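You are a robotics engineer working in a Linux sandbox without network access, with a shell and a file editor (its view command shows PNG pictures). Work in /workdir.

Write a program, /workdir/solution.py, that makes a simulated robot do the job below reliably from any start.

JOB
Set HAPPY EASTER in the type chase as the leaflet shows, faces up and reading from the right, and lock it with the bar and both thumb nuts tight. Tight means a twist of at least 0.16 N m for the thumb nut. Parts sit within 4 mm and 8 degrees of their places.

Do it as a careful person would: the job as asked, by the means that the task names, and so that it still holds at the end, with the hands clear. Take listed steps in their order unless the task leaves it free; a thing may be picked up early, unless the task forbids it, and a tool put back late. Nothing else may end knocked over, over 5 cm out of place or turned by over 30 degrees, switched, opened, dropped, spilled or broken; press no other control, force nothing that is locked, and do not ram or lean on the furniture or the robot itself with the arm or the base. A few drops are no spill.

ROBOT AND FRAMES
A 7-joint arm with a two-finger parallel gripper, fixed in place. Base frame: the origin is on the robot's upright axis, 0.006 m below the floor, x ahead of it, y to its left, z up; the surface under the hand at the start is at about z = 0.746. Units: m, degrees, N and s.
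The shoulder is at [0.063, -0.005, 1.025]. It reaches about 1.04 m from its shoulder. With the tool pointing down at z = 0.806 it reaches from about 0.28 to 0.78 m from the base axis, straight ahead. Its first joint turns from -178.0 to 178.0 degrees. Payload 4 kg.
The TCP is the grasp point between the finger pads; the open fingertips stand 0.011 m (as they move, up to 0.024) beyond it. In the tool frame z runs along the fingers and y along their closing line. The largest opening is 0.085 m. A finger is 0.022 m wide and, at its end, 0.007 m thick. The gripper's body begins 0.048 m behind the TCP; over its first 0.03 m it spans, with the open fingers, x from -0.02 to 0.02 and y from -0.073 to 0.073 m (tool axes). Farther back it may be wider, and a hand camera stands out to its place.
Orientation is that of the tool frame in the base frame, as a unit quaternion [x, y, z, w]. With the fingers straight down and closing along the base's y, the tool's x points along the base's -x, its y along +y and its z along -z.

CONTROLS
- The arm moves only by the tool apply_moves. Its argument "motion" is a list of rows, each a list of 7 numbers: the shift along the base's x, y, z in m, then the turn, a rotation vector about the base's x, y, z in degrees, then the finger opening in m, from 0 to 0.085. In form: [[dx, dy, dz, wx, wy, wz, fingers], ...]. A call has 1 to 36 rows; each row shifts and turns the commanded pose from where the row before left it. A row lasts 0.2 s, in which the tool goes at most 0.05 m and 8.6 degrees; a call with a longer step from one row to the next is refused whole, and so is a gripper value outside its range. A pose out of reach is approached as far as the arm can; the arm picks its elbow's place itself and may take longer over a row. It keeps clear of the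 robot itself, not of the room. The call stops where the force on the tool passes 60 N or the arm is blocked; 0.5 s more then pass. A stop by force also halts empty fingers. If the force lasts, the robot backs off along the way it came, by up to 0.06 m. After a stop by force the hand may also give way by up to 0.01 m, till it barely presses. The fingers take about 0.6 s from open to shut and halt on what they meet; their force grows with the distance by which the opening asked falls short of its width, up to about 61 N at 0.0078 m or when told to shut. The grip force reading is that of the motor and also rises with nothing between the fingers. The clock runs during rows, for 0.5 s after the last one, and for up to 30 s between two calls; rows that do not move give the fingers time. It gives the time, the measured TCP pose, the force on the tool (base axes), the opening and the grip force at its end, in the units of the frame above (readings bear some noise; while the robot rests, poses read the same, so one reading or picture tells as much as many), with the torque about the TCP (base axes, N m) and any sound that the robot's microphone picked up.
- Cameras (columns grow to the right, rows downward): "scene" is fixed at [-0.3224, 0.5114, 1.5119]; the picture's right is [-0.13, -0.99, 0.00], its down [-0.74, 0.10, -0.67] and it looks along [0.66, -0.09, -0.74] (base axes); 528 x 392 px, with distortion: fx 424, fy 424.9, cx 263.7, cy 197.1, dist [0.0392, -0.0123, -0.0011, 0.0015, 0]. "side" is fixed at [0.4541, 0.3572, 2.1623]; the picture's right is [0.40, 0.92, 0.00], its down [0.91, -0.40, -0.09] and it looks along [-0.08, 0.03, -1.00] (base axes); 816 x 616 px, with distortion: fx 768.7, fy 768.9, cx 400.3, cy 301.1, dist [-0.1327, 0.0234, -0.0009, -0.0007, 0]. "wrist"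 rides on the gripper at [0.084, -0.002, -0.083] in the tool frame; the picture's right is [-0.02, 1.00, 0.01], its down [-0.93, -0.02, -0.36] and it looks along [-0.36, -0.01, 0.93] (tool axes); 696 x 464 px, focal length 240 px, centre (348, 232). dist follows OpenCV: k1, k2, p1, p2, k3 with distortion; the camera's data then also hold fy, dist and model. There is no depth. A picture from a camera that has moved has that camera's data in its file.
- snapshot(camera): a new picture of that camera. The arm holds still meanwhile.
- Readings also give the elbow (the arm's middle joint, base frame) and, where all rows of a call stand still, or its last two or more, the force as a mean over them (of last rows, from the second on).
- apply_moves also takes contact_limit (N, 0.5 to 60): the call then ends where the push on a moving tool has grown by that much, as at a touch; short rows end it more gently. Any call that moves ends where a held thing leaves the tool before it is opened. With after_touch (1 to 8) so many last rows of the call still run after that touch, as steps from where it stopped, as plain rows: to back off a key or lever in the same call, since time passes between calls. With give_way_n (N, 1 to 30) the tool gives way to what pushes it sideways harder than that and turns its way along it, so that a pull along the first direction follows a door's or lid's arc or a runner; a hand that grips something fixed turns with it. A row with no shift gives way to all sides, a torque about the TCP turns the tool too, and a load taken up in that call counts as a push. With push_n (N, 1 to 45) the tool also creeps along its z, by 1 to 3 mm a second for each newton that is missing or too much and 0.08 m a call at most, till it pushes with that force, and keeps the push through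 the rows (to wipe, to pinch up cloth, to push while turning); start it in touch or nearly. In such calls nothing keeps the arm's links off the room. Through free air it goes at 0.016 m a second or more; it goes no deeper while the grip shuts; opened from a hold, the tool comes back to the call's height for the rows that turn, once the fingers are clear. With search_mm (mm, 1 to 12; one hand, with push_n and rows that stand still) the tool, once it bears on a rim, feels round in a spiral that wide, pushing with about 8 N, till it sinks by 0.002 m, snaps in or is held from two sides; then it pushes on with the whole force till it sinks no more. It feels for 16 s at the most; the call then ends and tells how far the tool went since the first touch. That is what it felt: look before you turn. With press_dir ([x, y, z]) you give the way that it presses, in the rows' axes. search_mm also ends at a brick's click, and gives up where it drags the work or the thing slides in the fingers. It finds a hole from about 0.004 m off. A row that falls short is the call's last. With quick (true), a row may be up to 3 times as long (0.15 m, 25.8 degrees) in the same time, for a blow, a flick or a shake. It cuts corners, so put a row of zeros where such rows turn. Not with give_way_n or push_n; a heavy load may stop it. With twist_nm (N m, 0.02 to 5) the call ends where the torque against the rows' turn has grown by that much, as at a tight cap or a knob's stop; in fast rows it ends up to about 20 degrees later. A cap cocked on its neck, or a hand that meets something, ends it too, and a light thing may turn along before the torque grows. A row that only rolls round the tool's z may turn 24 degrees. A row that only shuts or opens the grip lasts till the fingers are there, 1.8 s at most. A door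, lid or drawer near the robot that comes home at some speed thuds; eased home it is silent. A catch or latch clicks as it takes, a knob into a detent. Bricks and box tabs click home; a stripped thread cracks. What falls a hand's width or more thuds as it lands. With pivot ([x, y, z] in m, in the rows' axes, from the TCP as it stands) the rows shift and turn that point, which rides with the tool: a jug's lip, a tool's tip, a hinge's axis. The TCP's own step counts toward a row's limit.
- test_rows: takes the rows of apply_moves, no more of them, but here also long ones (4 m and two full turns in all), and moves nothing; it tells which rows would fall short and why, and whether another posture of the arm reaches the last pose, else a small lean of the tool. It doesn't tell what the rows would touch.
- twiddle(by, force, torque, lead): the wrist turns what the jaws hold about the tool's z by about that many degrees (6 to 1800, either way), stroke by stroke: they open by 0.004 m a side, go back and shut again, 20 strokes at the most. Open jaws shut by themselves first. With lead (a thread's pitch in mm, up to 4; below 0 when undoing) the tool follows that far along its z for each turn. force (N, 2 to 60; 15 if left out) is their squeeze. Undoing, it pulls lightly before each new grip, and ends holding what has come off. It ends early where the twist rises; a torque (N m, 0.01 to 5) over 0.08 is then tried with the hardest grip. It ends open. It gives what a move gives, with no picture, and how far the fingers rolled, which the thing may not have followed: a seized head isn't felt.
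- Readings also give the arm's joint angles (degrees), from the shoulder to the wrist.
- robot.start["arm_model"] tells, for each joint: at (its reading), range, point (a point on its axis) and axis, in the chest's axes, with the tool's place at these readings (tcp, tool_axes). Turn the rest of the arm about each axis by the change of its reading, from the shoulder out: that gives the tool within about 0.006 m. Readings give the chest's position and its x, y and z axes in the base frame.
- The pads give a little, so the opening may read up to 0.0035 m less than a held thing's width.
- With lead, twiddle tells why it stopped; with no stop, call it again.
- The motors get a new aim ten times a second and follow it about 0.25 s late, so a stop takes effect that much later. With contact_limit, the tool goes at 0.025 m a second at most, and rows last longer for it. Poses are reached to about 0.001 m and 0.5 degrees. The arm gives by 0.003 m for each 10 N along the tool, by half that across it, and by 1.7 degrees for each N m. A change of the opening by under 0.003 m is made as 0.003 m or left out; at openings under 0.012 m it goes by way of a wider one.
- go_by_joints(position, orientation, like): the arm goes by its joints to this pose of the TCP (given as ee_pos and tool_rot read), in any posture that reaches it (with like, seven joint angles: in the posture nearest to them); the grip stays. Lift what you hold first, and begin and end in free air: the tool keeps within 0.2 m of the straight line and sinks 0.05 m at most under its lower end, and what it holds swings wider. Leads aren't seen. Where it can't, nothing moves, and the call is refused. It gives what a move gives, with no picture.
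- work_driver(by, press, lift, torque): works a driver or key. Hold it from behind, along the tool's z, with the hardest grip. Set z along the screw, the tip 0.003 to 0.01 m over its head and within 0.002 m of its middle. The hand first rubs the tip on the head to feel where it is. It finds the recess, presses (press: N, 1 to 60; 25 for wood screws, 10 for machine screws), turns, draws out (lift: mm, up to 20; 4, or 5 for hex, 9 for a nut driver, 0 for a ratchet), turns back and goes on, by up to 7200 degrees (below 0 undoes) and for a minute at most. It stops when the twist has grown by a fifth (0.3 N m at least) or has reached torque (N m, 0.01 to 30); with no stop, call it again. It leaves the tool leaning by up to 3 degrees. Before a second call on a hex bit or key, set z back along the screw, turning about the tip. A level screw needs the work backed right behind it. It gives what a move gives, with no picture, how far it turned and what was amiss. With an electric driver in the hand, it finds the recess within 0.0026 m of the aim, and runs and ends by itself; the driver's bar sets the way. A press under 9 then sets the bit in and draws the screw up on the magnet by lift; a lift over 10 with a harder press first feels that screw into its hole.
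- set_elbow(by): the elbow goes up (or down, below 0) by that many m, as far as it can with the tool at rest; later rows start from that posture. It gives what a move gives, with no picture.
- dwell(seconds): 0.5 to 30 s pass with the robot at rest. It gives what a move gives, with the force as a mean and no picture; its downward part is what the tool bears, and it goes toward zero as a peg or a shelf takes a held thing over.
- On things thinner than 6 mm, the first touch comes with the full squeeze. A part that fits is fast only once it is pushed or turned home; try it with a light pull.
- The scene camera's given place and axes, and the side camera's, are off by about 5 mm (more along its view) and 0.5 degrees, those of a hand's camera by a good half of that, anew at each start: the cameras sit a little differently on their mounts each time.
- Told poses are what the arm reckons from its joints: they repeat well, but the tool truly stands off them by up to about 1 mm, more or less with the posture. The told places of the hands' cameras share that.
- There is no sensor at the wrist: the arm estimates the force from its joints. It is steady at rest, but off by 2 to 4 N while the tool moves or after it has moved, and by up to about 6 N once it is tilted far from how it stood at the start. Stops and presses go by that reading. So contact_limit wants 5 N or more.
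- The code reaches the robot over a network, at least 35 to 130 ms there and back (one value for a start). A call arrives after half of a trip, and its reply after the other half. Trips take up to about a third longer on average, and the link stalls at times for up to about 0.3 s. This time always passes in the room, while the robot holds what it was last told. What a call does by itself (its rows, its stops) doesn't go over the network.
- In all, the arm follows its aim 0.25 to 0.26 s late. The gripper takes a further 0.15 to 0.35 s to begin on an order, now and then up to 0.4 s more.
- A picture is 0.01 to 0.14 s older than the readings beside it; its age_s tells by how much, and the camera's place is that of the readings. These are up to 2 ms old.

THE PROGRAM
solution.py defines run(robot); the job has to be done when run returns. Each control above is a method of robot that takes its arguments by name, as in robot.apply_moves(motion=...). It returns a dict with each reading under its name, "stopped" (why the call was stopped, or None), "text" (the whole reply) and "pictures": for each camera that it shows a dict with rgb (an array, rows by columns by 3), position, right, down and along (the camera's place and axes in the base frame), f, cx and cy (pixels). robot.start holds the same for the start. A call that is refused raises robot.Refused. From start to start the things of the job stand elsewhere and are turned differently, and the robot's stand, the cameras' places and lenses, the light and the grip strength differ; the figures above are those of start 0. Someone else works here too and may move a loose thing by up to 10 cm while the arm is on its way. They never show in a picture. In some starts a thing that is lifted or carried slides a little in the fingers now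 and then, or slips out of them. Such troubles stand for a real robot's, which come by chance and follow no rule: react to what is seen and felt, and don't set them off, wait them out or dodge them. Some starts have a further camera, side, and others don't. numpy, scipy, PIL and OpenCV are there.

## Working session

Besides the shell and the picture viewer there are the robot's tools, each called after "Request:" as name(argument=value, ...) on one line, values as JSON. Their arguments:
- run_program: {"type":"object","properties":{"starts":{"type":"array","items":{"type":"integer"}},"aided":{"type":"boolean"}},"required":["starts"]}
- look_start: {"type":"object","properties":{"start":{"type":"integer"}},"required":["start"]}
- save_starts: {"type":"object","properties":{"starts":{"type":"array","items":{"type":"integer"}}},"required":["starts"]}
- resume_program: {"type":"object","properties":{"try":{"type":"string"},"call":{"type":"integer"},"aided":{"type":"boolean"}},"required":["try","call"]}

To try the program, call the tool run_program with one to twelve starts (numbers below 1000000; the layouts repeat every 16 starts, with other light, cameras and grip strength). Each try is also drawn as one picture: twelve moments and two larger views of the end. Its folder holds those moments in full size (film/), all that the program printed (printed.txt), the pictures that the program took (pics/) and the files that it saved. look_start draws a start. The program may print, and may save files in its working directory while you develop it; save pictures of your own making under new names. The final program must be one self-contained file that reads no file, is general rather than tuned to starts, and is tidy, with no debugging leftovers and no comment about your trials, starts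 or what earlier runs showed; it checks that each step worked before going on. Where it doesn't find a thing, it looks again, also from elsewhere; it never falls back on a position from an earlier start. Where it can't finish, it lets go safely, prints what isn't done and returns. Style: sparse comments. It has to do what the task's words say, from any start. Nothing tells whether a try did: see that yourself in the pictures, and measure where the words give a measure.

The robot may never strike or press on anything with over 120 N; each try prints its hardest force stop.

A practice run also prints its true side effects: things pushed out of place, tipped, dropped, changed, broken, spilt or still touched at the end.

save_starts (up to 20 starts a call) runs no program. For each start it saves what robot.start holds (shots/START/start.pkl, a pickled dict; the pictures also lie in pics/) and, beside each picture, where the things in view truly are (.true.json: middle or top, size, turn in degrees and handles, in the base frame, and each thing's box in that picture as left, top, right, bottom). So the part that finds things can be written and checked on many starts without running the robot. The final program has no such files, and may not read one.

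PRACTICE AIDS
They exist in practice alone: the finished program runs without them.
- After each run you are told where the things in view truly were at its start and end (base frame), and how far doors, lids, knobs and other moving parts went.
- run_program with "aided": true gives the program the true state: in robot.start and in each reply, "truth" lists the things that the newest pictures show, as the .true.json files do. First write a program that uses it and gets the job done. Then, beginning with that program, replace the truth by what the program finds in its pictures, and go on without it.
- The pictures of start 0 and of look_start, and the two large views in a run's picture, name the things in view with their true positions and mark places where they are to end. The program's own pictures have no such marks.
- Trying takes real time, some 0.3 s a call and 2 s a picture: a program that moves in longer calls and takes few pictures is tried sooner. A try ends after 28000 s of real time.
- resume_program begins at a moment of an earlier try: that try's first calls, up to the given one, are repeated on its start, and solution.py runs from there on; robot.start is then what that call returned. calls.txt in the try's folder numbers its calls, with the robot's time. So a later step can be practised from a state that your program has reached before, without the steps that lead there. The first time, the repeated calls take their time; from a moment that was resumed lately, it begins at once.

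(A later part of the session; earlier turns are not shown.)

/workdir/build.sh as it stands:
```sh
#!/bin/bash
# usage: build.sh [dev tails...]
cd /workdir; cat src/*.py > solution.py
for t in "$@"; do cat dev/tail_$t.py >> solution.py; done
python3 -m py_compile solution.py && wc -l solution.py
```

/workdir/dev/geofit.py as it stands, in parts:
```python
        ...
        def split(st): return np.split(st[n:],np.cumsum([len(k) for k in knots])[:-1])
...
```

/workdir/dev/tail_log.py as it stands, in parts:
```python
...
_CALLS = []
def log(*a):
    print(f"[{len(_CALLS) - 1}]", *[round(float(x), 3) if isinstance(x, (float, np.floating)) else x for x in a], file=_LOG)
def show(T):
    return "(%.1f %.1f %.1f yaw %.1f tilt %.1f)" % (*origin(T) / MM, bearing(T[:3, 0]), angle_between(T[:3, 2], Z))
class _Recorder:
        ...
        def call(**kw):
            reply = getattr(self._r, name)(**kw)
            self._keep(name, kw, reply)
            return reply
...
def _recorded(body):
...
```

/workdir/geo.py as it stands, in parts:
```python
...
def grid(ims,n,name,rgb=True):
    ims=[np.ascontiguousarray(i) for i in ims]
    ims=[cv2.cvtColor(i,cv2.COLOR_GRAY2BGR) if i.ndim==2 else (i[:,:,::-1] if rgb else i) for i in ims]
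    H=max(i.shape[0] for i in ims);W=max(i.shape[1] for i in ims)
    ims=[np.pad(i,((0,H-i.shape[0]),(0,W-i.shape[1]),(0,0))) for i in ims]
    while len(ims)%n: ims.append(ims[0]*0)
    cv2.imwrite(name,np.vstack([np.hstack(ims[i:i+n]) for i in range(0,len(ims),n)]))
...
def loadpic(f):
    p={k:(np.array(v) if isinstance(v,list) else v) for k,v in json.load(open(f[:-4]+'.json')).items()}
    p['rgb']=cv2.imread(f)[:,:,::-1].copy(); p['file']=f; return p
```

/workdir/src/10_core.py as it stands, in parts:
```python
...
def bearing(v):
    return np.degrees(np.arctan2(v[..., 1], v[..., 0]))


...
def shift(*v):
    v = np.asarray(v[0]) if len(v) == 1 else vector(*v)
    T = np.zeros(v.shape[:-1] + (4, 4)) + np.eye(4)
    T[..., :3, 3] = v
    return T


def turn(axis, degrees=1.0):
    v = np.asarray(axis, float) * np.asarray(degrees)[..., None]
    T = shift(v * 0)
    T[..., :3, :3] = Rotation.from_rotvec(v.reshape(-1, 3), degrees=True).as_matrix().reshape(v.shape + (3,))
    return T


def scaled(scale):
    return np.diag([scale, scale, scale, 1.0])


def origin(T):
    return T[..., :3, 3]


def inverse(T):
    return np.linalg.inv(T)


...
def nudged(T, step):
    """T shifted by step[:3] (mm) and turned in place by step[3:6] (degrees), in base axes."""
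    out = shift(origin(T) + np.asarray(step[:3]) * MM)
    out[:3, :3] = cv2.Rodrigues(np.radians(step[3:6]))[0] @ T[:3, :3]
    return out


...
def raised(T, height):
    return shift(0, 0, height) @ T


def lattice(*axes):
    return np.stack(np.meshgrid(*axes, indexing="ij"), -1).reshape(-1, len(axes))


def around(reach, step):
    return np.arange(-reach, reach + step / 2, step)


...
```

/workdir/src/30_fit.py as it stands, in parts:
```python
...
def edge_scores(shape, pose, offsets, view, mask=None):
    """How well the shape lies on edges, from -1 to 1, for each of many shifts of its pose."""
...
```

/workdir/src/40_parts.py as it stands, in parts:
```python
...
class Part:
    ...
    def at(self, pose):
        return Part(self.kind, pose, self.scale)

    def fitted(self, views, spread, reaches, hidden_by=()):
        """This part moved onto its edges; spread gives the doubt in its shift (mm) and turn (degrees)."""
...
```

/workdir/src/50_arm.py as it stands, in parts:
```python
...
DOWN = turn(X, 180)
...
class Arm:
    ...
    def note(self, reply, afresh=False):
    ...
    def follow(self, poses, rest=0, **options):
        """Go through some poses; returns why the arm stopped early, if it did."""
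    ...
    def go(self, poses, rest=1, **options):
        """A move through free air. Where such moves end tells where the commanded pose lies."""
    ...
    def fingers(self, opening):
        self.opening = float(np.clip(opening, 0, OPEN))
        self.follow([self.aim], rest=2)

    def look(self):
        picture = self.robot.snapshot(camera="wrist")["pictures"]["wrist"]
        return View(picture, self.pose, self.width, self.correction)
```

```bash
cd /workdir && cut -c1-600 $(ls -d runs/*_start2 | tail -1)/log.txt
```

```text
[16] cal [-0.2  -0.34  1.06 -0.06 -0.01  0.15  0.79 -1.27  3.81 -1.07 -0.22 -0.12 -0.04] 0.78
[20] pick bar (0.7 -0.9 -0.7 yaw -0.2 tilt 0.0) 0.978
[23]  width 0.024 [-0.6  0.1  0.1]
[25]  in hand (-0.2 0.2 -0.2 yaw 0.1 tilt 0.2) 0.836
[28]  hover held (-0.4 -0.5 0.4 yaw -0.0 tilt 0.5) 0.844 chase (-0.0 0.1 -0.0 yaw -0.0 tilt 0.0) 0.828
[30]  hover held (0.2 0.2 0.2 yaw 0.0 tilt 0.1) 0.822 chase (0.1 0.1 -0.0 yaw -0.0 tilt 0.0) 0.844
[32]    apply_moves {'contact_limit': 7}  [-0.6, 0.0, -0.9] 
[32]  feel True (-0.0 -0.4 9.1 yaw -0.2 tilt 0.2) [-0.6  0.  -0.9]
[35]  left: chase (0.0 -0.0 -0.1 yaw 0.0 tilt 0.0) part (0.6 0.2 -0.0 yaw 0.1 tilt 0.0) 0.962
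[39] pick daisy (-0.3 0.0 -0.8 yaw -0.1 tilt 0.0) 0.937
[42]  width 0.024 [-0.4  0.6  0.4]
[44]  in hand (0.4 -0.3 0.0 yaw 0.1 tilt 0.2) 0.882
[47]  hover held (-0.0 0.2 -0.0 yaw 0.1 tilt 0.1) 0.826 chase (-0.6 -0.3 0.2 yaw 0.1 tilt 0.0) 0.803
[49]  hover held (-0.4 -0.1 -0.1 yaw 0.1 tilt 0.3) 0.824 chase (-0.4 0.1 -0.0 yaw 0.1 tilt 0.0) 0.753
[51]  feel False (-3.1 0.4 0.6 yaw 0.1 tilt 0.2) [-0.6  0.5 -1.1]
[52]  slide -1 (-0.7 -0.1 1.2 yaw 0.1 tilt 0.2) [ 0.56  0.16 -0.5 ]
[53]  slide 0 (-0.7 -0.1 1.0 yaw 0.1 tilt 0.2) [ 0.7   0.16 -0.6 ]
[54]  slide 0.5 (0.5 -0.4 1.0 yaw 0.1 tilt 0.2) [ 0.36 -0.2  -0.5 ]
[55]  slide 1 (0.6 0.2 1.0 yaw 0.1 tilt 0.2) [ 0.2   0.36 -0.1 ]
[58]  left: chase (0.5 -0.1 -0.2 yaw -0.1 tilt 0.0) part (-0.3 0.5 -0.0 yaw -0.2 tilt 0.0) 0.952
[62] pick H (0.0 0.6 -0.5 yaw 0.2 tilt 0.0) 0.887
[65]  width 0.024 [ 0.3 -0.5 -0.2]
[67]  in hand (-0.1 0.3 -0.0 yaw 0.1 tilt 0.3) 0.703
[70]  hover held (-0.2 0.0 -0.0 yaw -0.0 tilt 0.5) 0.733 chase (0.4 0.1 0.1 yaw 0.1 tilt 0.0) 0.821
[72]  hover held (-0.1 0.3 -0.0 yaw 0.0 tilt 0.1) 0.674 chase (0.2 0.1 -0.1 yaw -0.1 tilt 0.0) 0.8
[74]  feel False (-2.8 -0.3 0.7 yaw -0.2 tilt 0.2) [-0.6  1.6  0.6]
[75]  slide -1 (-1.3 -0.2 0.8 yaw -0.2 tilt 0.2) [ 1.3  -0.81  0.3 ]
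[76]  slide 0 (-0.6 -0.6 0.7 yaw -0.2 tilt 0.2) [ 1.47 -1.79 -0.7 ]
[77]  slide 0.5 (-0.4 -0.5 0.7 yaw -0.2 tilt 0.1) [-0.86 -1.8  -1.2 ]
[78]  slide 1 (-0.4 -0.5 0.8 yaw -0.2 tilt 0.1) [-0.86 -1.8  -1.3 ]
[81]  left: chase (-0.3 0.0 -0.3 yaw -0.0 tilt 0.0) part (-0.4 -0.2 -0.0 yaw -0.0 tilt 0.0) 0.961
[85] pick A (0.7 0.3 -0.7 yaw -0.6 tilt 0.0) 0.924
[88]  width 0.024 [-0.6  0.9 -1. ]
[90]  in hand (0.0 -0.1 -0.1 yaw 0.1 tilt 0.4) 0.852
[93]  hover held (-0.1 -0.4 -0.0 yaw 0.0 tilt 0.4) 0.671 chase (0.2 -0.1 0.4 yaw 0.0 tilt 0.0) 0.754
[95]  hover held (-0.1 0.0 -0.1 yaw 0.0 tilt 0.3) 0.695 chase (-0.2 0.1 0.3 yaw 0.0 tilt 0.0) 0.758
[97]  feel False (-3.3 -0.2 0.7 yaw -0.0 tilt 0.3) [ 0.1 -0.9  0.1]
[98]  slide -1 (-1.3 0.6 0.6 yaw -0.0 tilt 0.3) [ 0.52  1.43 -0.2 ]
[99]  slide 0 (-0.5 -0.3 0.8 yaw -0.0 tilt 0.3) [-0.6   0.97 -0.  ]
[100]  slide 0.5 (-0.5 -0.3 0.8 yaw -0.0 tilt 0.3) [-0.38  0.91 -0.3 ]
[101]  slide 1 (0.0 0.2 0.6 yaw -0.0 tilt 0.4) [-2.21  0.57 -0.4 ]
[104]  left: chase (-0.0 -0.1 -0.4 yaw -0.1 tilt 0.0) part (-0.9 -0.1 -0.0 yaw -0.2 tilt 0.0) 0.898
[108] pick nut (0.1 0.2 -0.2 yaw 0.0 tilt 0.0) 0.915
[111]  width 0.022 [-1.5  0.5 -0.7]
[113]  in hand (0.3 -0.2 -0.0 yaw 0.0 tilt 1.0) 0.86
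[116]  hover held (-0.3 -0.4 0.0 yaw 0.0 tilt 0.3) 0.955 chase (0.3 0.3 0.1 yaw -0.0 tilt 0.0) 0.56
[118]    apply_moves {'contact_limit': 5}  [-1.7, -1.2, -2.0] 
[118]  feel True (0.4 -0.1 6.2 yaw 0.1 tilt 0.2) [-1.7 -1.2 -2. ]
[120]    twiddle {'by': 360, 'lead': 1.0, 'torque': 0.25}  [-0.5, 0.0, 1.2] 
[120]  tw (-0.3 0.5 5.7 yaw -180.0 tilt 2.8) 0.032
[121]  nut (-0.3 0.7 3.8 yaw -180.0 tilt 2.8) 0.889
[122]    twiddle {'by': 720, 'lead': 1.0, 'torque': 0.25}  [-0.7, -1.4, -1.3] 
[122]  tw (-0.4 0.2 5.2 yaw 179.7 tilt 3.6) 0.032
[123]  nut (-0.5 -0.1 2.3 yaw 179.7 tilt 3.6) 0.762
[123] real 161.623 cpu 1.677
```

```bash
cd /workdir && python3 - <<'E'
import sys; sys.path.insert(0,'/workdir')
from dev.util import *
C=pickle.load(open('runs/008_start2/calls.pkl','rb'))
skip={'text','truth','pictures','chest position','chest axes','elbow',"joints allow a turn about the tool's z of"}
for i in (23,32,33,118,120,122): print(i,{k:v for k,v in C[i][2].items() if k not in skip})
P=lambda i:loadpic(f'runs/008_start2/pics/{i:03d}_wrist.png')['rgb']
grid([P(30),P(95),P(104),P(116),P(119),P(123)],2,'v/a.jpg')
E
```

```text
23 {'stopped': None, 'time_s': 32.0, 'ee_pos': [0.5034, -0.3179, 0.7717], 'tool_rot': [0.793, -0.61, 0.001, -0.001], 'force': [-0.6, 0.1, 0.1], 'mean force': [-0.55, 0.01, 0.05], 'wrist_torque': [-0.07, -0.26, -0.03], 'width': 0.0241, 'gripper_force': 75.0, 'joint angles': [-35.5, 49.3, 0.5, 84.7, -0.8, 45.9, -38.6]}
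32 {'stopped': "stopped in row 8: the force on the tool changed by as much as was asked; the commanded pose now lies on the row's line, as far along as the tool got", 'time_s': 45.3, 'ee_pos': [0.4976, 0.0038, 0.7781], 'tool_rot': [0.4, 0.917, -0.001, -0.003], 'force': [-0.6, 0.0, -0.9], 'wrist_torque': [0.01, 0.05, 0.21], 'width': 0.0241, 'gripper_force': 75.0, 'joint angles': [-29.9, 50.7, -48.1, 106.1, 50.6, 48.0, 88.1], 'stopped in row 8': "the force on the tool changed by as much as was asked; the commanded pose now lies on the row's line, as far along as the tool got"}
33 {'stopped': None, 'time_s': 46.8, 'ee_pos': [0.4976, 0.0037, 0.7782], 'tool_rot': [0.4, 0.917, -0.001, -0.003], 'force': [-0.3, -0.2, -1.2], 'mean force': [-0.27, -0.18, -1.33], 'wrist_torque': [-0.04, -0.01, 0.19], 'width': 0.0323, 'gripper_force': 0.1, 'joint angles': [-29.9, 50.7, -48.1, 106.1, 50.6, 48.0, 88.1]}
118 {'stopped': "stopped in row 10: the force on the tool changed by as much as was asked; the commanded pose now lies on the row's line, as far along as the tool got", 'time_s': 146.8, 'ee_pos': [0.4277, 0.0778, 0.7935], 'tool_rot': [0.476, 0.88, -0.003, 0.008], 'force': [-1.7, -1.2, -2.0], 'wrist_torque': [0.04, 0.03, 0.12], 'width': 0.0211, 'gripper_force': 74.3, 'joint angles': [-18.2, 41.5, -44.4, 118.3, 48.2, 39.7, 64.6], 'stopped in row 10': "the force on the tool changed by as much as was asked; the commanded pose now lies on the row's line, as far along as the tool got"}
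120 {'stopped': None, 'time_s': 169.1, 'ee_pos': [0.4279, 0.0774, 0.793], 'tool_rot': [0.879, -0.476, 0.015, 0.002], 'force': [-0.5, 0.0, 1.2], 'mean force': [-0.44, -0.21, 0.74], 'wrist_torque': [0.01, -0.08, -0.06], 'width': 0.032, 'gripper_force': 0.0, 'joint angles': [19.8, 32.2, 9.4, 120.5, -8.0, 26.7, -61.5], 'fingers rolled': 360.0, 'strokes': 3}
122 {'stopped': None, 'time_s': 228.9, 'ee_pos': [0.4277, 0.0776, 0.7925], 'tool_rot': [0.878, -0.478, 0.022, 0.0], 'force': [-0.7, -1.4, -1.3], 'mean force': [-0.79, -1.32, -1.16], 'wrist_torque': [0.12, -0.05, -0.05], 'width': 0.032, 'gripper_force': 0.1, 'joint angles': [26.1, 32.5, 17.7, 121.5, -17.9, 26.4, -52.3], 'fingers rolled': 720.0, 'strokes': 6}Traceback (most recent call last):
  File "<stdin>", line 7, in <module>
  File "<stdin>", line 6, in <lambda>
  File "/workdir/geo.py", line 41, in loadpic
    p={k:(np.array(v) if isinstance(v,list) else v) for k,v in json.load(open(f[:-4]+'.json')).items()}
                                                                         ~~~~^^^^^^^^^^^^^^^^
FileNotFoundError: [Errno 2] No such file or directory: 'runs/008_start2/pics/030_wrist.json'
```

View /workdir/v/a.jpg

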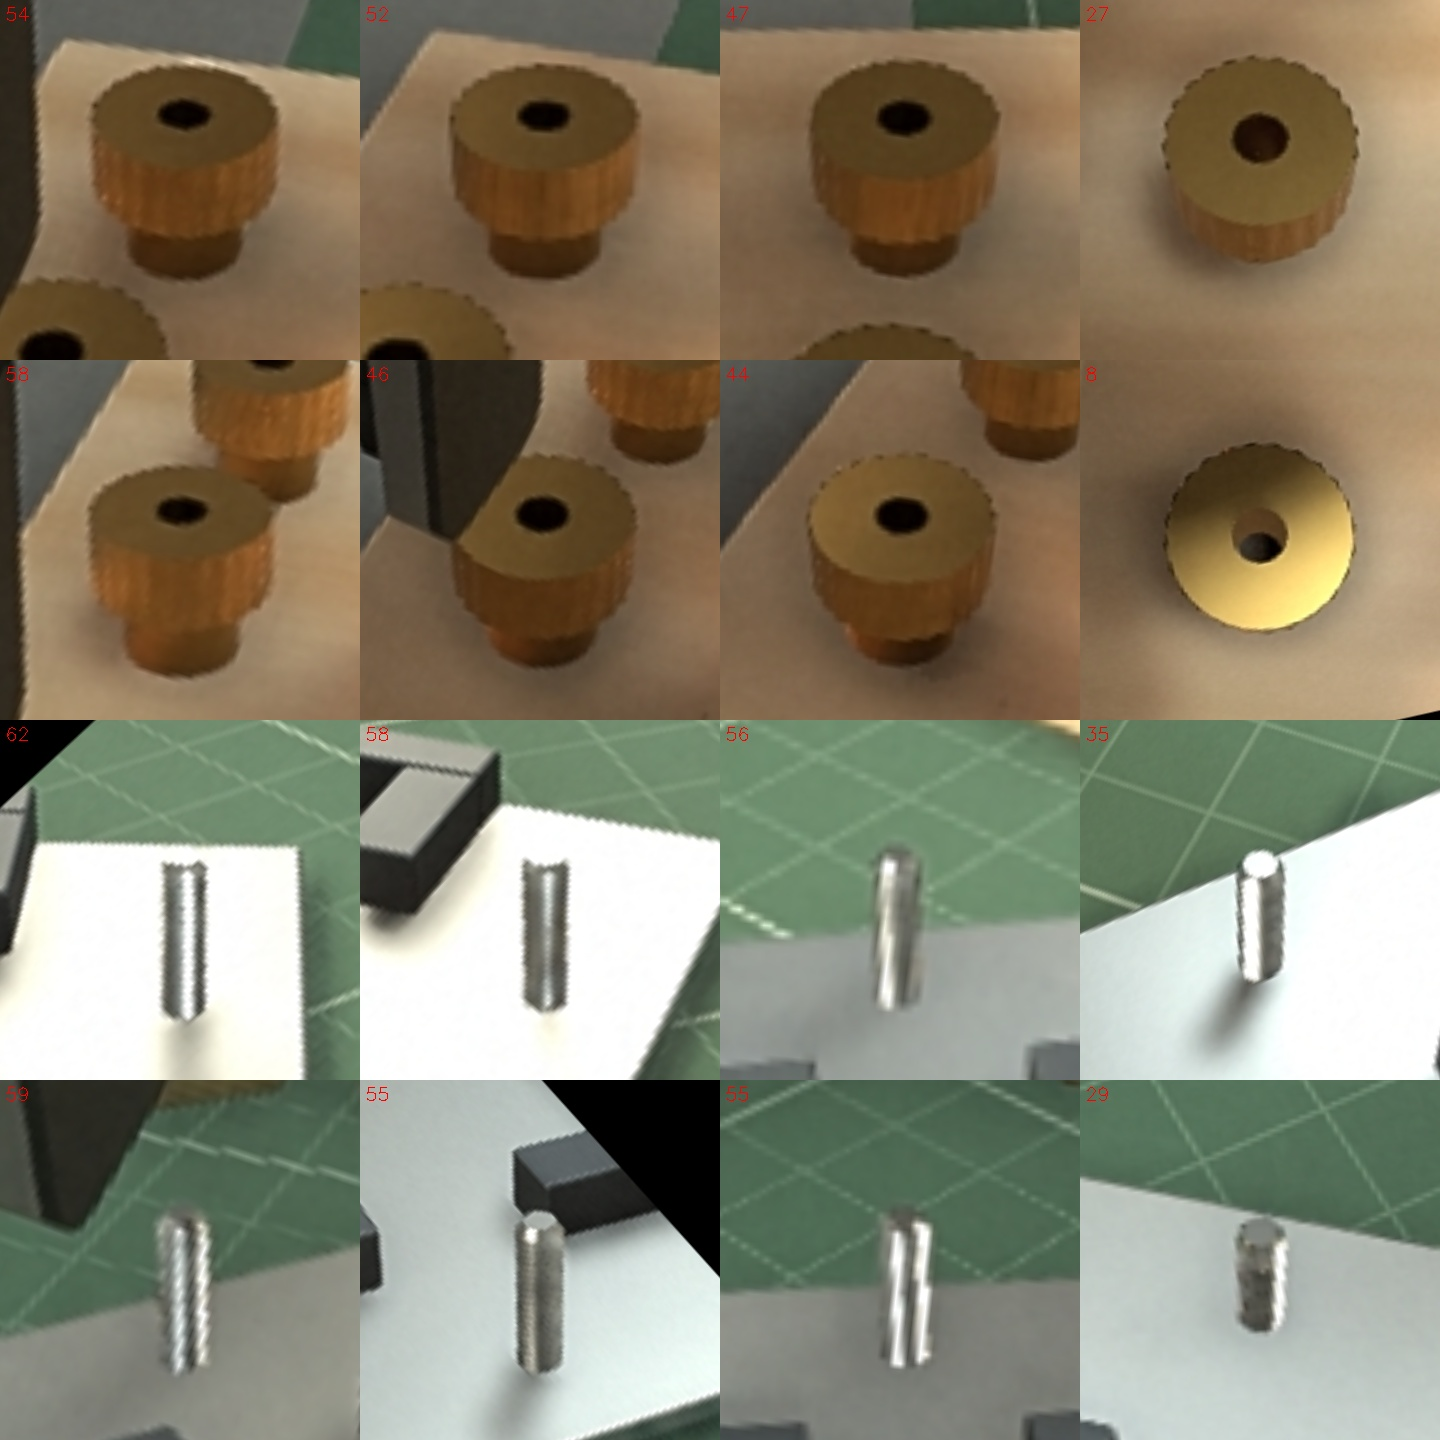

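```bash
cd /workdir && ls runs/008_start2/pics | tr '\n' ' '; head -5 runs/008_start2/calls.txt; du -sh runs/008_start2; df -h . | tail -1
```

```text
000_scene.json 000_scene.png 000_side.json 000_side.png 000_wrist.json 000_wrist.png 002_wrist.json 002_wrist.png 004_wrist.json 004_wrist.png 007_wrist.json 007_wrist.png 009_wrist.json 009_wrist.png 011_wrist.json 011_wrist.png 014_wrist.json 014_wrist.png 016_wrist.json 016_wrist.png 018_wrist.json 018_wrist.png 021_wrist.json 021_wrist.png 023_wrist.json 023_wrist.png 029_wrist.json 029_wrist.png 033_wrist.json 033_wrist.png 035_wrist.json 035_wrist.png 041_wrist.json 041_wrist.png 044_wrist.json 044_wrist.png 046_wrist.json 046_wrist.png 052_wrist.json 052_wrist.png 056_wrist.json 056_wrist.png 058_wrist.json 058_wrist.png 068_wrist.json 068_wrist.png 071_wrist.json 071_wrist.png 073_wrist.json 073_wrist.png 079_wrist.json 079_wrist.png 083_wrist.json 083_wrist.png 085_wrist.json 085_wrist.png 096_wrist.json 096_wrist.png 098_wrist.json 098_wrist.png 100_wrist.json 100_wrist.png 107_wrist.json 107_wrist.png 110_wrist.json 110_wrist.png 113_wrist.json 113_wrist.png 123_wrist.json 123_wrist.png 125_wrist.json 125_wrist.png 128_wrist.json 128_wrist.png 133_wrist.json 133_wrist.png 137_wrist.json 137_wrist.png 140_wrist.json 140_wrist.png 143_wrist.json 143_wrist.png 146_wrist.json 146_wrist.png 1 2.0 s apply_moves
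2 2.0 s snapshot
3 4.2 s apply_moves
4 4.2 s snapshot
5 6.8 s apply_moves
24M	runs/008_start2
/dev/vda        252G  1.8G   80G   3% /
```

```bash
cd /workdir && cat >> dev/util.py <<'E'
def record(run):
    """calls of a run, and pic(i) -> picture dict of call i"""
    d=run if '/' in run else '/workdir/runs/'+run
    C=pickle.load(open(d+'/calls.pkl','rb'))
    F=sorted(glob.glob(d+'/pics/*wrist.png'),key=lambda f:int(os.path.basename(f).split('_')[0]))
    files=dict(zip([i for i,c in enumerate(C) if 'wrist' in c[2]['pictures']],F))
    def pic(i): return dict(C[i][2]['pictures']['wrist'],rgb=cv2.imread(files[i])[:,:,::-1].copy())
    pic.files=files
    return C,pic
E
cat > dev/pic.py <<'E'
from dev.util import *
C,pic=record(sys.argv[1]); ims=[]
for a in sys.argv[2:]:
    i=max(k for k in pic.files if k<=int(a)); im=pic(i)['rgb']; cv2.putText(im,str(i),(5,455),0,.7,(255,255,0),2); ims.append(im)
grid(ims,min(2,len(ims)),'/workdir/v/a.jpg')
E
python3 -m dev.pic 008_start2 30 95 104 116 119 123
```

```text
(no output)
```

View /workdir/v/a.jpg

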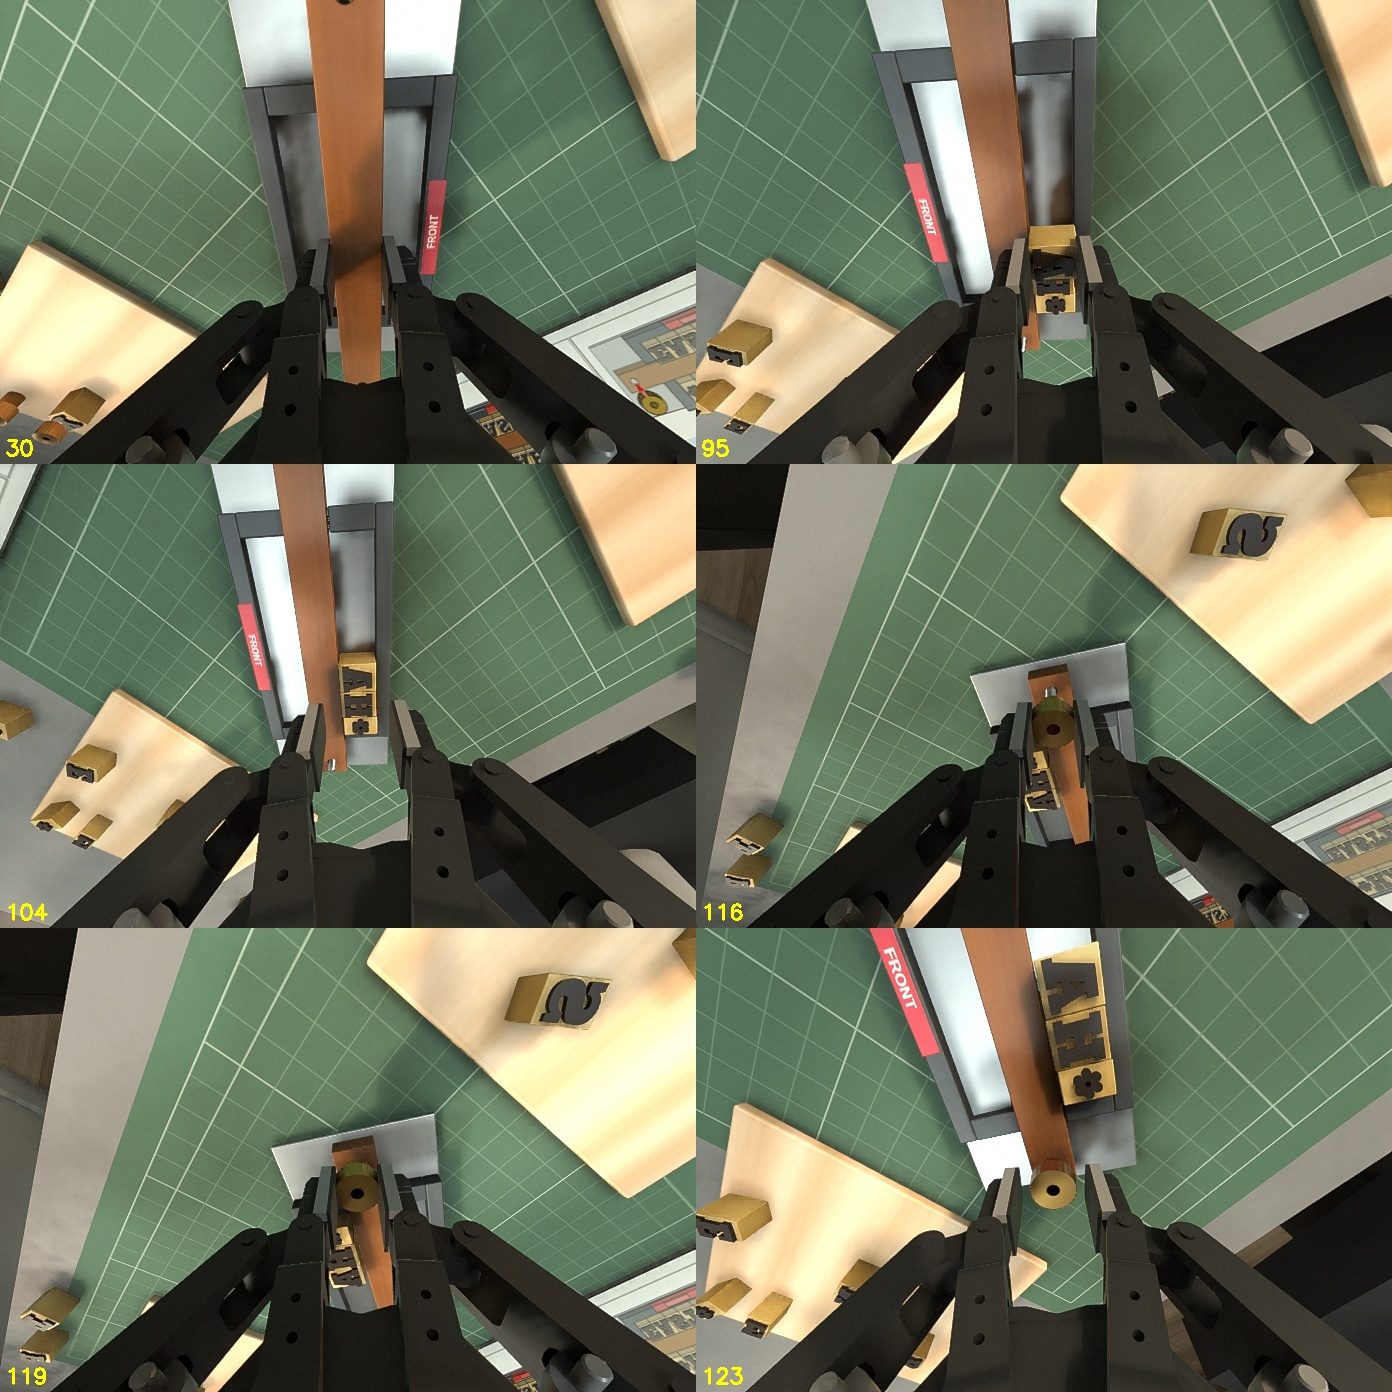

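```bash
cd /workdir && cat > dev/tail_exp2.py <<'E'

def _exp(robot):
    arm = Arm(robot); arm.correction = nudged(np.eye(4), [-1.27, 3.81, -1.07, -0.22, -0.12, -0.04])
    seat = shift(.4277, .0778, .7541); nut = Part("nut", seat, 1.008)
    def measure():
        nonlocal nut
        keep = arm.aim; V = []
        for a in (-60, 60):
            arm.go([shift(0, 0, .02) @ keep, shift(0, 0, .02) @ keep @ turn(Z, a)], 2); V.append(arm.look())
        nut = nut.fitted(V, [1, 1, 3, 0, 0, 0], (8, 6, 4, 3, 2, 1.5)); log("nut", show(inverse(seat) @ nut.pose), nut.share)
        arm.go([raised(keep, .02), keep])
    arm.opening = .032
    H = shift(.4277, .0778, .790) @ turn(Z, bearing(arm.pose[:3, 0])) @ DOWN
    arm.go([H]); nut.pose = raised(seat, .003); measure()
    for i in range(2):
        arm.go([H @ turn(Z, -90)]); arm.fingers(.018)
        r = arm.note(robot.apply_moves(motion=[[0, 0, 0, 0, 0, -22.5, .018]] * 8, twist_nm=.15), True); log("stroke", r["time_s"], r["stopped"], r["wrist_torque"], r["force"], r["width"], r["gripper_force"], show(inverse(H) @ arm.pose))
        arm.fingers(.032); arm.go([H])
    measure()
    for i in range(2):
        r = arm.note(robot.twiddle(by=900, lead=1.0, torque=.22), True); log({k: v for k, v in r.items() if k not in ("text", "truth", "chest axes", "chest position")}, show(inverse(H) @ arm.pose))
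        measure()
    H = shift(*origin(nut.pose)[:2], origin(nut.pose)[2] + .0335) @ turn(Z, bearing(arm.pose[:3, 0])) @ DOWN
    arm.go([H]); arm.fingers(.012)
    for i in range(10):
        arm.follow([H @ turn(Z, i * .5)], 2); r = _CALLS[-1][2]; log(i, r["wrist_torque"], r["force"], show(inverse(H) @ arm.pose))
        if abs(r["wrist_torque"][2]) > .4: break
    arm.fingers(.032); measure()
run = _recorded(_exp)
E
./build.sh log exp2
```

```text
662 solution.py
```

Request:
resume_program(try="008_start2", call=123, aided=true)

```text
start 2: the program ran to its end; ended at 394 s after 51 calls; force stops 0; side effects: the hand isn't clear of ty bar; picture: runs/009_start2/film.png
truly, at the start (base frame, m): type chase middle [0.498, 0.004, 0.751], turned 133.0 degrees; daisy ornament block middle [0.593, 0.315, 0.756], turned 142.0 degrees; letter h block middle [0.59, -0.217, 0.749], turned 136.0 degrees; letter a block middle [0.328, 0.276, 0.749], turned -66.0 degrees; letter p block middle [0.345, 0.375, 0.749], turned 81.0 degrees; letter p block middle [0.274, -0.257, 0.749], turned 95.0 degrees; letter y block middle [0.424, -0.291, 0.756], turned -116.0 degrees; daisy ornament block middle [0.325, -0.196, 0.749], turned 112.0 degrees; letter e block middle [0.585, 0.214, 0.756], turned -75.0 degrees; letter a block middle [0.517, 0.187, 0.756], turned -117.0 degrees; letter s block middle [0.457, 0.186, 0.756], turned -65.0 degrees; letter t block middle [0.278, -0.184, 0.749], turned -118.0 degrees; letter e block middle [0.558, 0.316, 0.756], turned -8.0 degrees; letter r block middle [0.592, -0.162, 0.749], turned -53.0 degrees; egg ornament block middle [0.658, 0.223, 0.749], turned 105.0 degrees; lock bar middle [0.504, -0.317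, 0.751], turned -75.0 degrees
truly, at the end (base frame, m): type chase middle [0.496, 0.006, 0.751], turned 133.0 degrees; daisy ornament block middle [0.593, 0.315, 0.756], turned 142.0 degrees; letter h block middle [0.451, 0.018, 0.754], turned 133.0 degrees; letter a block middle [0.328, 0.276, 0.749], turned -66.0 degrees; letter p block middle [0.345, 0.375, 0.749], turned 81.0 degrees; letter p block middle [0.274, -0.257, 0.749], turned 95.0 degrees; letter y block middle [0.424, -0.291, 0.756], turned -116.0 degrees; daisy ornament block middle [0.439, 0.031, 0.754], turned 133.0 degrees; letter e block middle [0.585, 0.214, 0.756], turned -75.0 degrees; letter a block middle [0.465, 0.003, 0.754], turned 133.0 degrees; letter s block middle [0.457, 0.186, 0.756], turned -65.0 degrees; letter t block middle [0.278, -0.184, 0.749], turned -118.0 degrees; letter e block middle [0.558, 0.316, 0.756], turned -8.0 degrees; letter r block middle [0.592, -0.162, 0.749], turned -53.0 degrees; egg ornament block middle [0.658, 0.223, 0.749], turned 105.0 degrees; lock bar middle [0.496, 0.007, 0.748], turned 133.0 degrees
```

```bash
cd /workdir && ls runs | tail -2; cut -c1-900 runs/$(ls runs | tail -1)/log.txt
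```

```text
008_start2
009_start2
[5] nut (1.1 -0.3 2.9 yaw 0.0 tilt 0.0) 0.886
[9] stroke 247.7 None [-0.23, -0.24, -0.1] [-4.4, 1.2, -0.3] 0.021 29.4 (-0.6 0.4 0.3 yaw 90.1 tilt 0.3)
[14]    apply_moves {'twist_nm': 0.15}  [-0.7, -1.3, -2.9] 
[14] stroke 259.9 stopped in row 5: the torque grew by the amount asked; the commanded pose is now the measured one [0.04, -0.08, 0.06] [-0.7, -1.3, -2.9] 0.021 29.5 (-0.6 -0.4 -0.1 yaw 11.8 tilt 0.3)
[20] nut (0.5 0.5 2.6 yaw 0.0 tilt 0.0) 0.902
[22]    twiddle {'by': 900, 'lead': 1.0, 'torque': 0.22}  [-1.1, -0.4, -1.1] 
[22] {'stopped': 'the twist at the wrist rose to the torque asked for', 'time_s': 337.8, 'ee_pos': [0.4277, 0.0795, 0.7891], 'tool_rot': [0.89, -0.456, -0.001, -0.001], 'force': [-1.1, -0.4, -1.1], 'mean force': [-1.2, -0.42, -0.9], 'wrist_torque': [-0.11, -0.07, -0.01], 'width': 0.034, 'gripper_force': 0.1, 'joint angles': [28.9, 34.5, 23.7, 119.7, -26.7, 31.0, -40.0], 'elbow': [0.2731, 0.1109, 1.3701], 'fingers rolled': 703.0, 'strokes': 7, 'pictures': {}} (-1.4 -0.9 0.9 yaw -2.9 tilt 0.2)
[26] nut (0.5 1.2 0.7 yaw 0.0 tilt 0.0) 0.846
[28]    twiddle {'by': 900, 'lead': 1.0, 'torque': 0.22}  [-1.4, 0.5, 0.0] 
[28] {'stopped': 'the twist at the wrist rose to the torque asked for', 'time_s': 359.0, 'ee_pos': [0.4278, 0.0793, 0.788], 'tool_rot': [0.883, -0.469, 0.0, -0.001], 'force': [-1.4, 0.5, 0.0], 'mean force': [-1.38, 0.42, -0.09], 'wrist_torque': [-0.11, -0.19, 0.17], 'width': 0.032, 'gripper_force': 0.1, 'joint angles': [29.2, 34.6, 23.9, 120.0, -26.9, 30.5, -41.5], 'elbow': [0.2732, 0.112, 1.3701], 'fingers rolled': 1.0, 'strokes': 2, 'pictures': {}} (-1.2 -0.9 2.0 yaw -1.2 tilt 0.1)
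[32] nut (0.6 1.5 0.1 yaw 0.0 tilt 0.0) 0.893
[36] 0 [-0.23, -0.15, -0.05] [0.5, -0.2, -1.6] (-0.2 0.1 -0.2 yaw 0.1 tilt 0.3)
[37] 1 [-0.02, -0.17, 0.17] [-0.4, -0.2, -1.1] (-0.2 0.1 -0.2 yaw 0.4 tilt 0.1)
[38] 2 [-0.13, -0.21, 0.2] [0.0, -0.4, -1.3] (-0.2 -0.0 -0.2 yaw 0.8 tilt 0.3)
[39] 3 [-0.24, 0.2, 0.16] [1.2, 0.2, -1.2] (-0.2 0.1 -0.2 yaw 1.1 tilt 0.3)
[40] 4 [-0.15, 0.16, 0.26] [0.9, 0.3, -0.6] (-0.2 0.1 -0.2 yaw 1.4 tilt 0.2)
[41] 5 [-0.16, 0.05, 0.3] [0.5, 0.0, -0.8] (-0.3 0.0 -0.2 yaw 2.3 tilt 0.1)
[42] 6 [-0.05, -0.25, 0.26] [-1.9, 0.0, 1.2] (-0.3 0.0 -0.2 yaw 2.5 tilt 0.2)
[43] 7 [-0.17, -0.01, 0.33] [0.3, -0.4, -0.7] (-0.3 0.0 -0.2 yaw 2.9 tilt 0.2)
[44] 8 [-0.26, -0.16, 0.3] [-0.6, -0.1, -0.9] (-0.4 -0.0 -0.2 yaw 3.7 tilt 0.0)
[45] 9 [-0.23, 0.05, 0.26] [-1.0, -0.3, -0.8] (-0.4 -0.0 -0.2 yaw 4.0 tilt 0.0)
[50] nut (0.7 1.9 0.5 yaw 0.0 tilt 0.0) 0.885
[51] real 149.317 cpu 0.791
```

```bash
cd /workdir
cat > dev/tail_exp2.py <<'E'

def _exp(robot):
    arm = Arm(robot); arm.correction = nudged(np.eye(4), [-1.27, 3.81, -1.07, -0.22, -0.12, -0.04])
    chase = Part("chase", shift(.496, .006, .742) @ turn(Z, 133), 1.008)
    arm.opening = .032
    H = shift(.4284, .0797, .788) @ turn(Z, bearing(arm.pose[:3, 0])) @ DOWN
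    def series(angles, dz):
        nonlocal chase
        out = []
        for a in angles:
            arm.follow([raised(H, dz) @ turn(Z, a)], 1); r = _CALLS[-1][2]
            chase = chase.fitted([arm.look()], [3, 3, 0, 0, 0, 3], (16, 10, 6, 4, 3, 2))
            out.append([a, r["wrist_torque"][2], r["force"][2], bearing(chase.pose[:3, 0]) - 133])
            if len(r) > 17: log({k: v for k, v in r.items() if k not in ("text", "truth", "chest axes", "chest position")})
            if abs(out[-1][3] - out[0][3]) > 6: break
        log("\n", np.round(out, 2).T)
        return a
    arm.go([H]); arm.fingers(.012)
    series(range(-10, -91, -10), 0)
    a = series(range(-84, 61, 6), 0)
    series(range(a, a + 90, 6), -.004)
run = _recorded(_exp)
E
./build.sh log exp2
```

```text
655 solution.py
```

Request:
resume_program(try="009_start2", call=174, aided=true)

```text
start 2: the program ran to its end; ended at 394 s after 0 calls; force stops 0; side effects: the hand isn't clear of ty bar; picture: runs/010_start2/film.png
truly, at the start (base frame, m): type chase middle [0.498, 0.004, 0.751], turned 133.0 degrees; daisy ornament block middle [0.593, 0.315, 0.756], turned 142.0 degrees; letter h block middle [0.59, -0.217, 0.749], turned 136.0 degrees; letter a block middle [0.328, 0.276, 0.749], turned -66.0 degrees; letter p block middle [0.345, 0.375, 0.749], turned 81.0 degrees; letter p block middle [0.274, -0.257, 0.749], turned 95.0 degrees; letter y block middle [0.424, -0.291, 0.756], turned -116.0 degrees; daisy ornament block middle [0.325, -0.196, 0.749], turned 112.0 degrees; letter e block middle [0.585, 0.214, 0.756], turned -75.0 degrees; letter a block middle [0.517, 0.187, 0.756], turned -117.0 degrees; letter s block middle [0.457, 0.186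, 0.756], turned -65.0 degrees; letter t block middle [0.278, -0.184, 0.749], turned -118.0 degrees; letter e block middle [0.558, 0.316, 0.756], turned -8.0 degrees; letter r block middle [0.592, -0.162, 0.749], turned -53.0 degrees; egg ornament block middle [0.658, 0.223, 0.749], turned 105.0 degrees; lock bar middle [0.504, -0.317, 0.751], turned -75.0 degrees
truly, at the end (base frame, m): type chase middle [0.496, 0.006, 0.751], turned 133.0 degrees; daisy ornament block middle [0.593, 0.315, 0.756], turned 142.0 degrees; letter h block middle [0.451, 0.018, 0.754], turned 133.0 degrees; letter a block middle [0.328, 0.276, 0.749], turned -66.0 degrees; letter p block middle [0.345, 0.375, 0.749], turned 81.0 degrees; letter p block middle [0.274, -0.257, 0.749], turned 95.0 degrees; letter y block middle [0.424, -0.291, 0.756], turned -116.0 degrees; daisy ornament block middle [0.439, 0.031, 0.754], turned 133.0 degrees; letter e block middle [0.585, 0.214, 0.756], turned -75.0 degrees; letter a block middle [0.465, 0.003, 0.754], turned 133.0 degrees; letter s block middle [0.457, 0.186, 0.756], turned -65.0 degrees; letter t block middle [0.278, -0.184, 0.749], turned -118.0 degrees; letter e block middle [0.558, 0.316, 0.756], turned -8.0 degrees; letter r block middle [0.592, -0.162, 0.749], turned -53.0 degrees; egg ornament block middle [0.658, 0.223, 0.749], turned 105.0 degrees; lock bar middle [0.496, 0.007, 0.748], turned 133.0 degrees
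CRASH ; arm.correction = nudged(np.eye(4), [-1.27, 3.81, -1.07, -0.22, -0.12, -0.04])
  File "solution.py", line 545, in __init__
    self.mount = inverse(self.pose) @ View(robot.start["pictures"]["wrist"]).told
                                           ~~~~~~~~~~~~~~~~~~~~~~~^^^^^^^^^
KeyError: 'wrist'
```

```bash
cd /workdir && ls runs | tail -2; tail -2 runs/009_start2/calls.txt; cut -c1-700 runs/$(ls runs | tail -1)/log.txt | head -40
```

```text
009_start2
010_start2
173 391.7 s snapshot
174 394.3 s apply_moves
[0] Traceback (most recent call last):
  File "solution.py", line 627, in run
    body(_Recorder(robot))
    ~~~~^^^^^^^^^^^^^^^^^^
  File "solution.py", line 636, in _exp
    arm = Arm(robot); arm.correction = nudged(np.eye(4), [-1.27, 3.81, -1.07, -0.22, -0.12, -0.04])
  File "solution.py", line 545, in __init__
    self.mount = inverse(self.pose) @ View(robot.start["pictures"]["wrist"]).told
                                           ~~~~~~~~~~~~~~~~~~~~~~~^^^^^^^^^
KeyError: 'wrist'

[0] real 0.008 cpu 0.344
```

```bash
cd /workdir && sed -i 's|self.mount = inverse(self.pose) @ View(robot.start\["pictures"\]\["wrist"\]).told|self.sample = self.look()\n        self.mount = inverse(self.pose) @ self.sample.told|' src/50_arm.py && ./build.sh log exp2
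```

```text
656 solution.py
```

Request:
resume_program(try="009_start2", call=174, aided=true)

```text
start 2: the program ran to its end; ended at 449 s after 101 calls; force stops 0; side effects: ty nut1 is still touched; ty chase hangs over the edge; picture: runs/011_start2/film.png
truly, at the start (base frame, m): type chase middle [0.498, 0.004, 0.751], turned 133.0 degrees; daisy ornament block middle [0.593, 0.315, 0.756], turned 142.0 degrees; letter h block middle [0.59, -0.217, 0.749], turned 136.0 degrees; letter a block middle [0.328, 0.276, 0.749], turned -66.0 degrees; letter p block middle [0.345, 0.375, 0.749], turned 81.0 degrees; letter p block middle [0.274, -0.257, 0.749], turned 95.0 degrees; letter y block middle [0.424, -0.291, 0.756], turned -116.0 degrees; daisy ornament block middle [0.325, -0.196, 0.749], turned 112.0 degrees; letter e block middle [0.585, 0.214, 0.756], turned -75.0 degrees; letter a block middle [0.517, 0.187, 0.756], turned -117.0 degrees; letter s block middle [0.457, 0.186, 0.756], turned -65.0 degrees; letter t block middle [0.278, -0.184, 0.749], turned -118.0 degrees; letter e block middle [0.558, 0.316, 0.756], turned -8.0 degrees; letter r block middle [0.592, -0.162, 0.749], turned -53.0 degrees; egg ornament block middle [0.658, 0.223, 0.749], turned 105.0 degrees; lock bar middle [0.504, -0.317, 0.751], turned -75.0 degrees
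truly, at the end (base frame, m): type chase middle [0.328, 0.074, 0.751], turned 3.0 degrees; daisy ornament block middle [0.593, 0.315, 0.756], turned 142.0 degrees; letter h block middle [0.365, 0.102, 0.754], turned 3.0 degrees; letter a block middle [0.328, 0.276, 0.749], turned -66.0 degrees; letter p block middle [0.345, 0.375, 0.749], turned 81.0 degrees; letter p block middle [0.274, -0.257, 0.749], turned 95.0 degrees; letter y block middle [0.424, -0.291, 0.756], turned -116.0 degrees; daisy ornament block middle [0.383, 0.103, 0.754], turned 3.0 degrees; letter e block middle [0.585, 0.214, 0.756], turned -75.0 degrees; letter a block middle [0.345, 0.1, 0.754], turned 3.0 degrees; letter s block middle [0.457, 0.186, 0.756], turned -65.0 degrees; letter t block middle [0.278, -0.184, 0.749], turned -118.0 degrees; letter e block middle [0.558, 0.316, 0.756], turned -8.0 degrees; letter r block middle [0.592, -0.162, 0.749], turned -53.0 degrees; egg ornament block middle [0.658, 0.223, 0.749], turned 105.0 degrees; lock bar middle [0.328, 0.074, 0.748], turned 3.0 degrees
```

```bash
cd /workdir && cut -c1-700 runs/$(ls runs | tail -1)/log.txt | head -40
```

```text
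[21] 
 [[-10.   -20.   -30.   -40.   -50.   -60.   -70.   -80.   -90.  ]
 [  0.     0.08  -0.11   0.     0.12   0.07   0.06   0.07   0.  ]
 [ -0.2    0.6   -0.2   -1.2   -0.8   -1.5   -0.4   -2.2   -2.4 ]
 [ -0.27  -0.19  -0.32  -0.32  -0.4   -0.51  -0.49  -0.3   -0.25]]
[71] 
 [[-84.   -78.   -72.   -66.   -60.   -54.   -48.   -42.   -36.   -30.   -24.   -18.   -12.    -6.     0.     6.    12.    18.    24.    30.    36.    42.    48.    54.    60.  ]
 [  0.11  -0.01   0.05   0.04   0.03  -0.06  -0.14  -0.08   0.03   0.07  -0.07   0.22  -0.03   0.05   0.12   0.38  -0.07   0.14   0.26   0.26   0.1    0.06   0.2    0.09   0.24]
 [ -2.3   -2.1   -1.4    0.2   -0.8   -1.3   -0.3   -0.8    0.     0.3   -0.6   -0.9   -2.     0.5   -1.1    1.     1.    -0.5    1.9    1.1   -1.1    1.3    0.5   -0.8   -0.5 ]
 [ -0.25  -0.36  -0.51  -0.5   -0.5   -0.51  -0.47  -0.39  -0.4   -0.38  -0.3   -0.18  -0.27  -0.4   -0.5   -1.14  -1.11  -1.33  -0.04  -0.06   0.8   -0.75  -1.12  -1.77  -2.67]]
[101] 
 [[ 60.    66.    72.    78.    84.    90.    96.   102.   108.   114.   120.   126.   132.   138.   144.  ]
 [  0.16   0.43  -0.1    0.23   0.17  -0.11   0.27   0.12   0.26  -0.11   0.34   0.49   0.5    0.03   0.33]
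 [ 10.9    7.3    5.7    5.5    6.5    7.9   10.7    8.5   10.7   10.7    9.1    5.9    7.8   10.5    8.6 ]
 [ -4.34  -4.39  -3.83  -3.7   -3.38  -3.87  -3.09  -4.63  -2.85  -1.34  -1.26  -0.65   0.97   0.14   2.22]]
[101] real 96.383 cpu 1.827
```

```bash
cd /workdir
cat > dev/tail_exp2.py <<'E'

def _exp(robot):
    arm = Arm(robot); arm.correction = nudged(np.eye(4), [-1.27, 3.81, -1.07, -0.22, -0.12, -0.04])
    chase = Part("chase", shift(.496, .006, .742) @ turn(Z, 133), 1.008)
    arm.opening = .032
    H = shift(.4284, .0797, .788) @ turn(Z, bearing(arm.pose[:3, 0])) @ DOWN
    def yaw():
        nonlocal chase
        v = arm.look(); S = shift(.1008, 0, 0)
        P = max((chase.pose @ S @ turn(Z, a) @ inverse(S) for a in np.arange(-130, 10, 1.)), key=lambda p: edge_scores(chase.shape, p @ scaled(1.008), lattice(around(.001, .001), around(.001, .001), [0]), v).max())
        chase = chase.at(P).fitted([v], [3, 3, 0, 0, 0, 2], (6, 4, 3, 2)); return round(bearing(chase.pose[:3, 0]), 1), round(chase.share, 2)
    def slow(n, step):
        out = []
        for i in range(n):
            arm.follow([arm.aim @ turn(Z, step)]); out.append(_CALLS[-1][2]["wrist_torque"][2])
        return out
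    def stroke(a, b, rate, press, **kw):
        arm.go([H @ turn(Z, a)]); arm.fingers(.018); arm.follow([raised(arm.aim, -press)])
        n = int(abs(b - a) / rate)
        s = arm.follow([arm.aim @ turn(Z, (b - a) * (i + 1) / n) for i in range(n)], **kw); r = _CALLS[-1][2]
        log("stroke", a, b, rate, press, kw, bool(s), r["wrist_torque"][2], r["force"][2], round(bearing((inverse(H) @ arm.pose)[:3, 0])))
        t = []
        if s:
            arm.fingers(.012); t = slow(5, 1.2); log("   slow", t, arm.force[2])
        arm.follow([shift(origin(H) - origin(arm.aim)) @ arm.aim]); arm.fingers(.032)
        return t and np.mean(t[2:]) > .2
    log(yaw())
    for rate, press, lim in ((8, .003, .2), (8, .003, .25), (5, .003, .15)):
        stroke(80, -80, 8, 0); stroke(80, -80, 8, 0)
        arm.go([H]); arm.fingers(.012); log("free", slow(8, 1.2)); arm.fingers(.032); log(yaw())
        for i in range(6):
            if stroke(-60, 60, rate, press, twist_nm=lim): break
        arm.go([H], 2); log(yaw())
run = _recorded(_exp)
E
./build.sh log exp2
```

```text
668 solution.py
```

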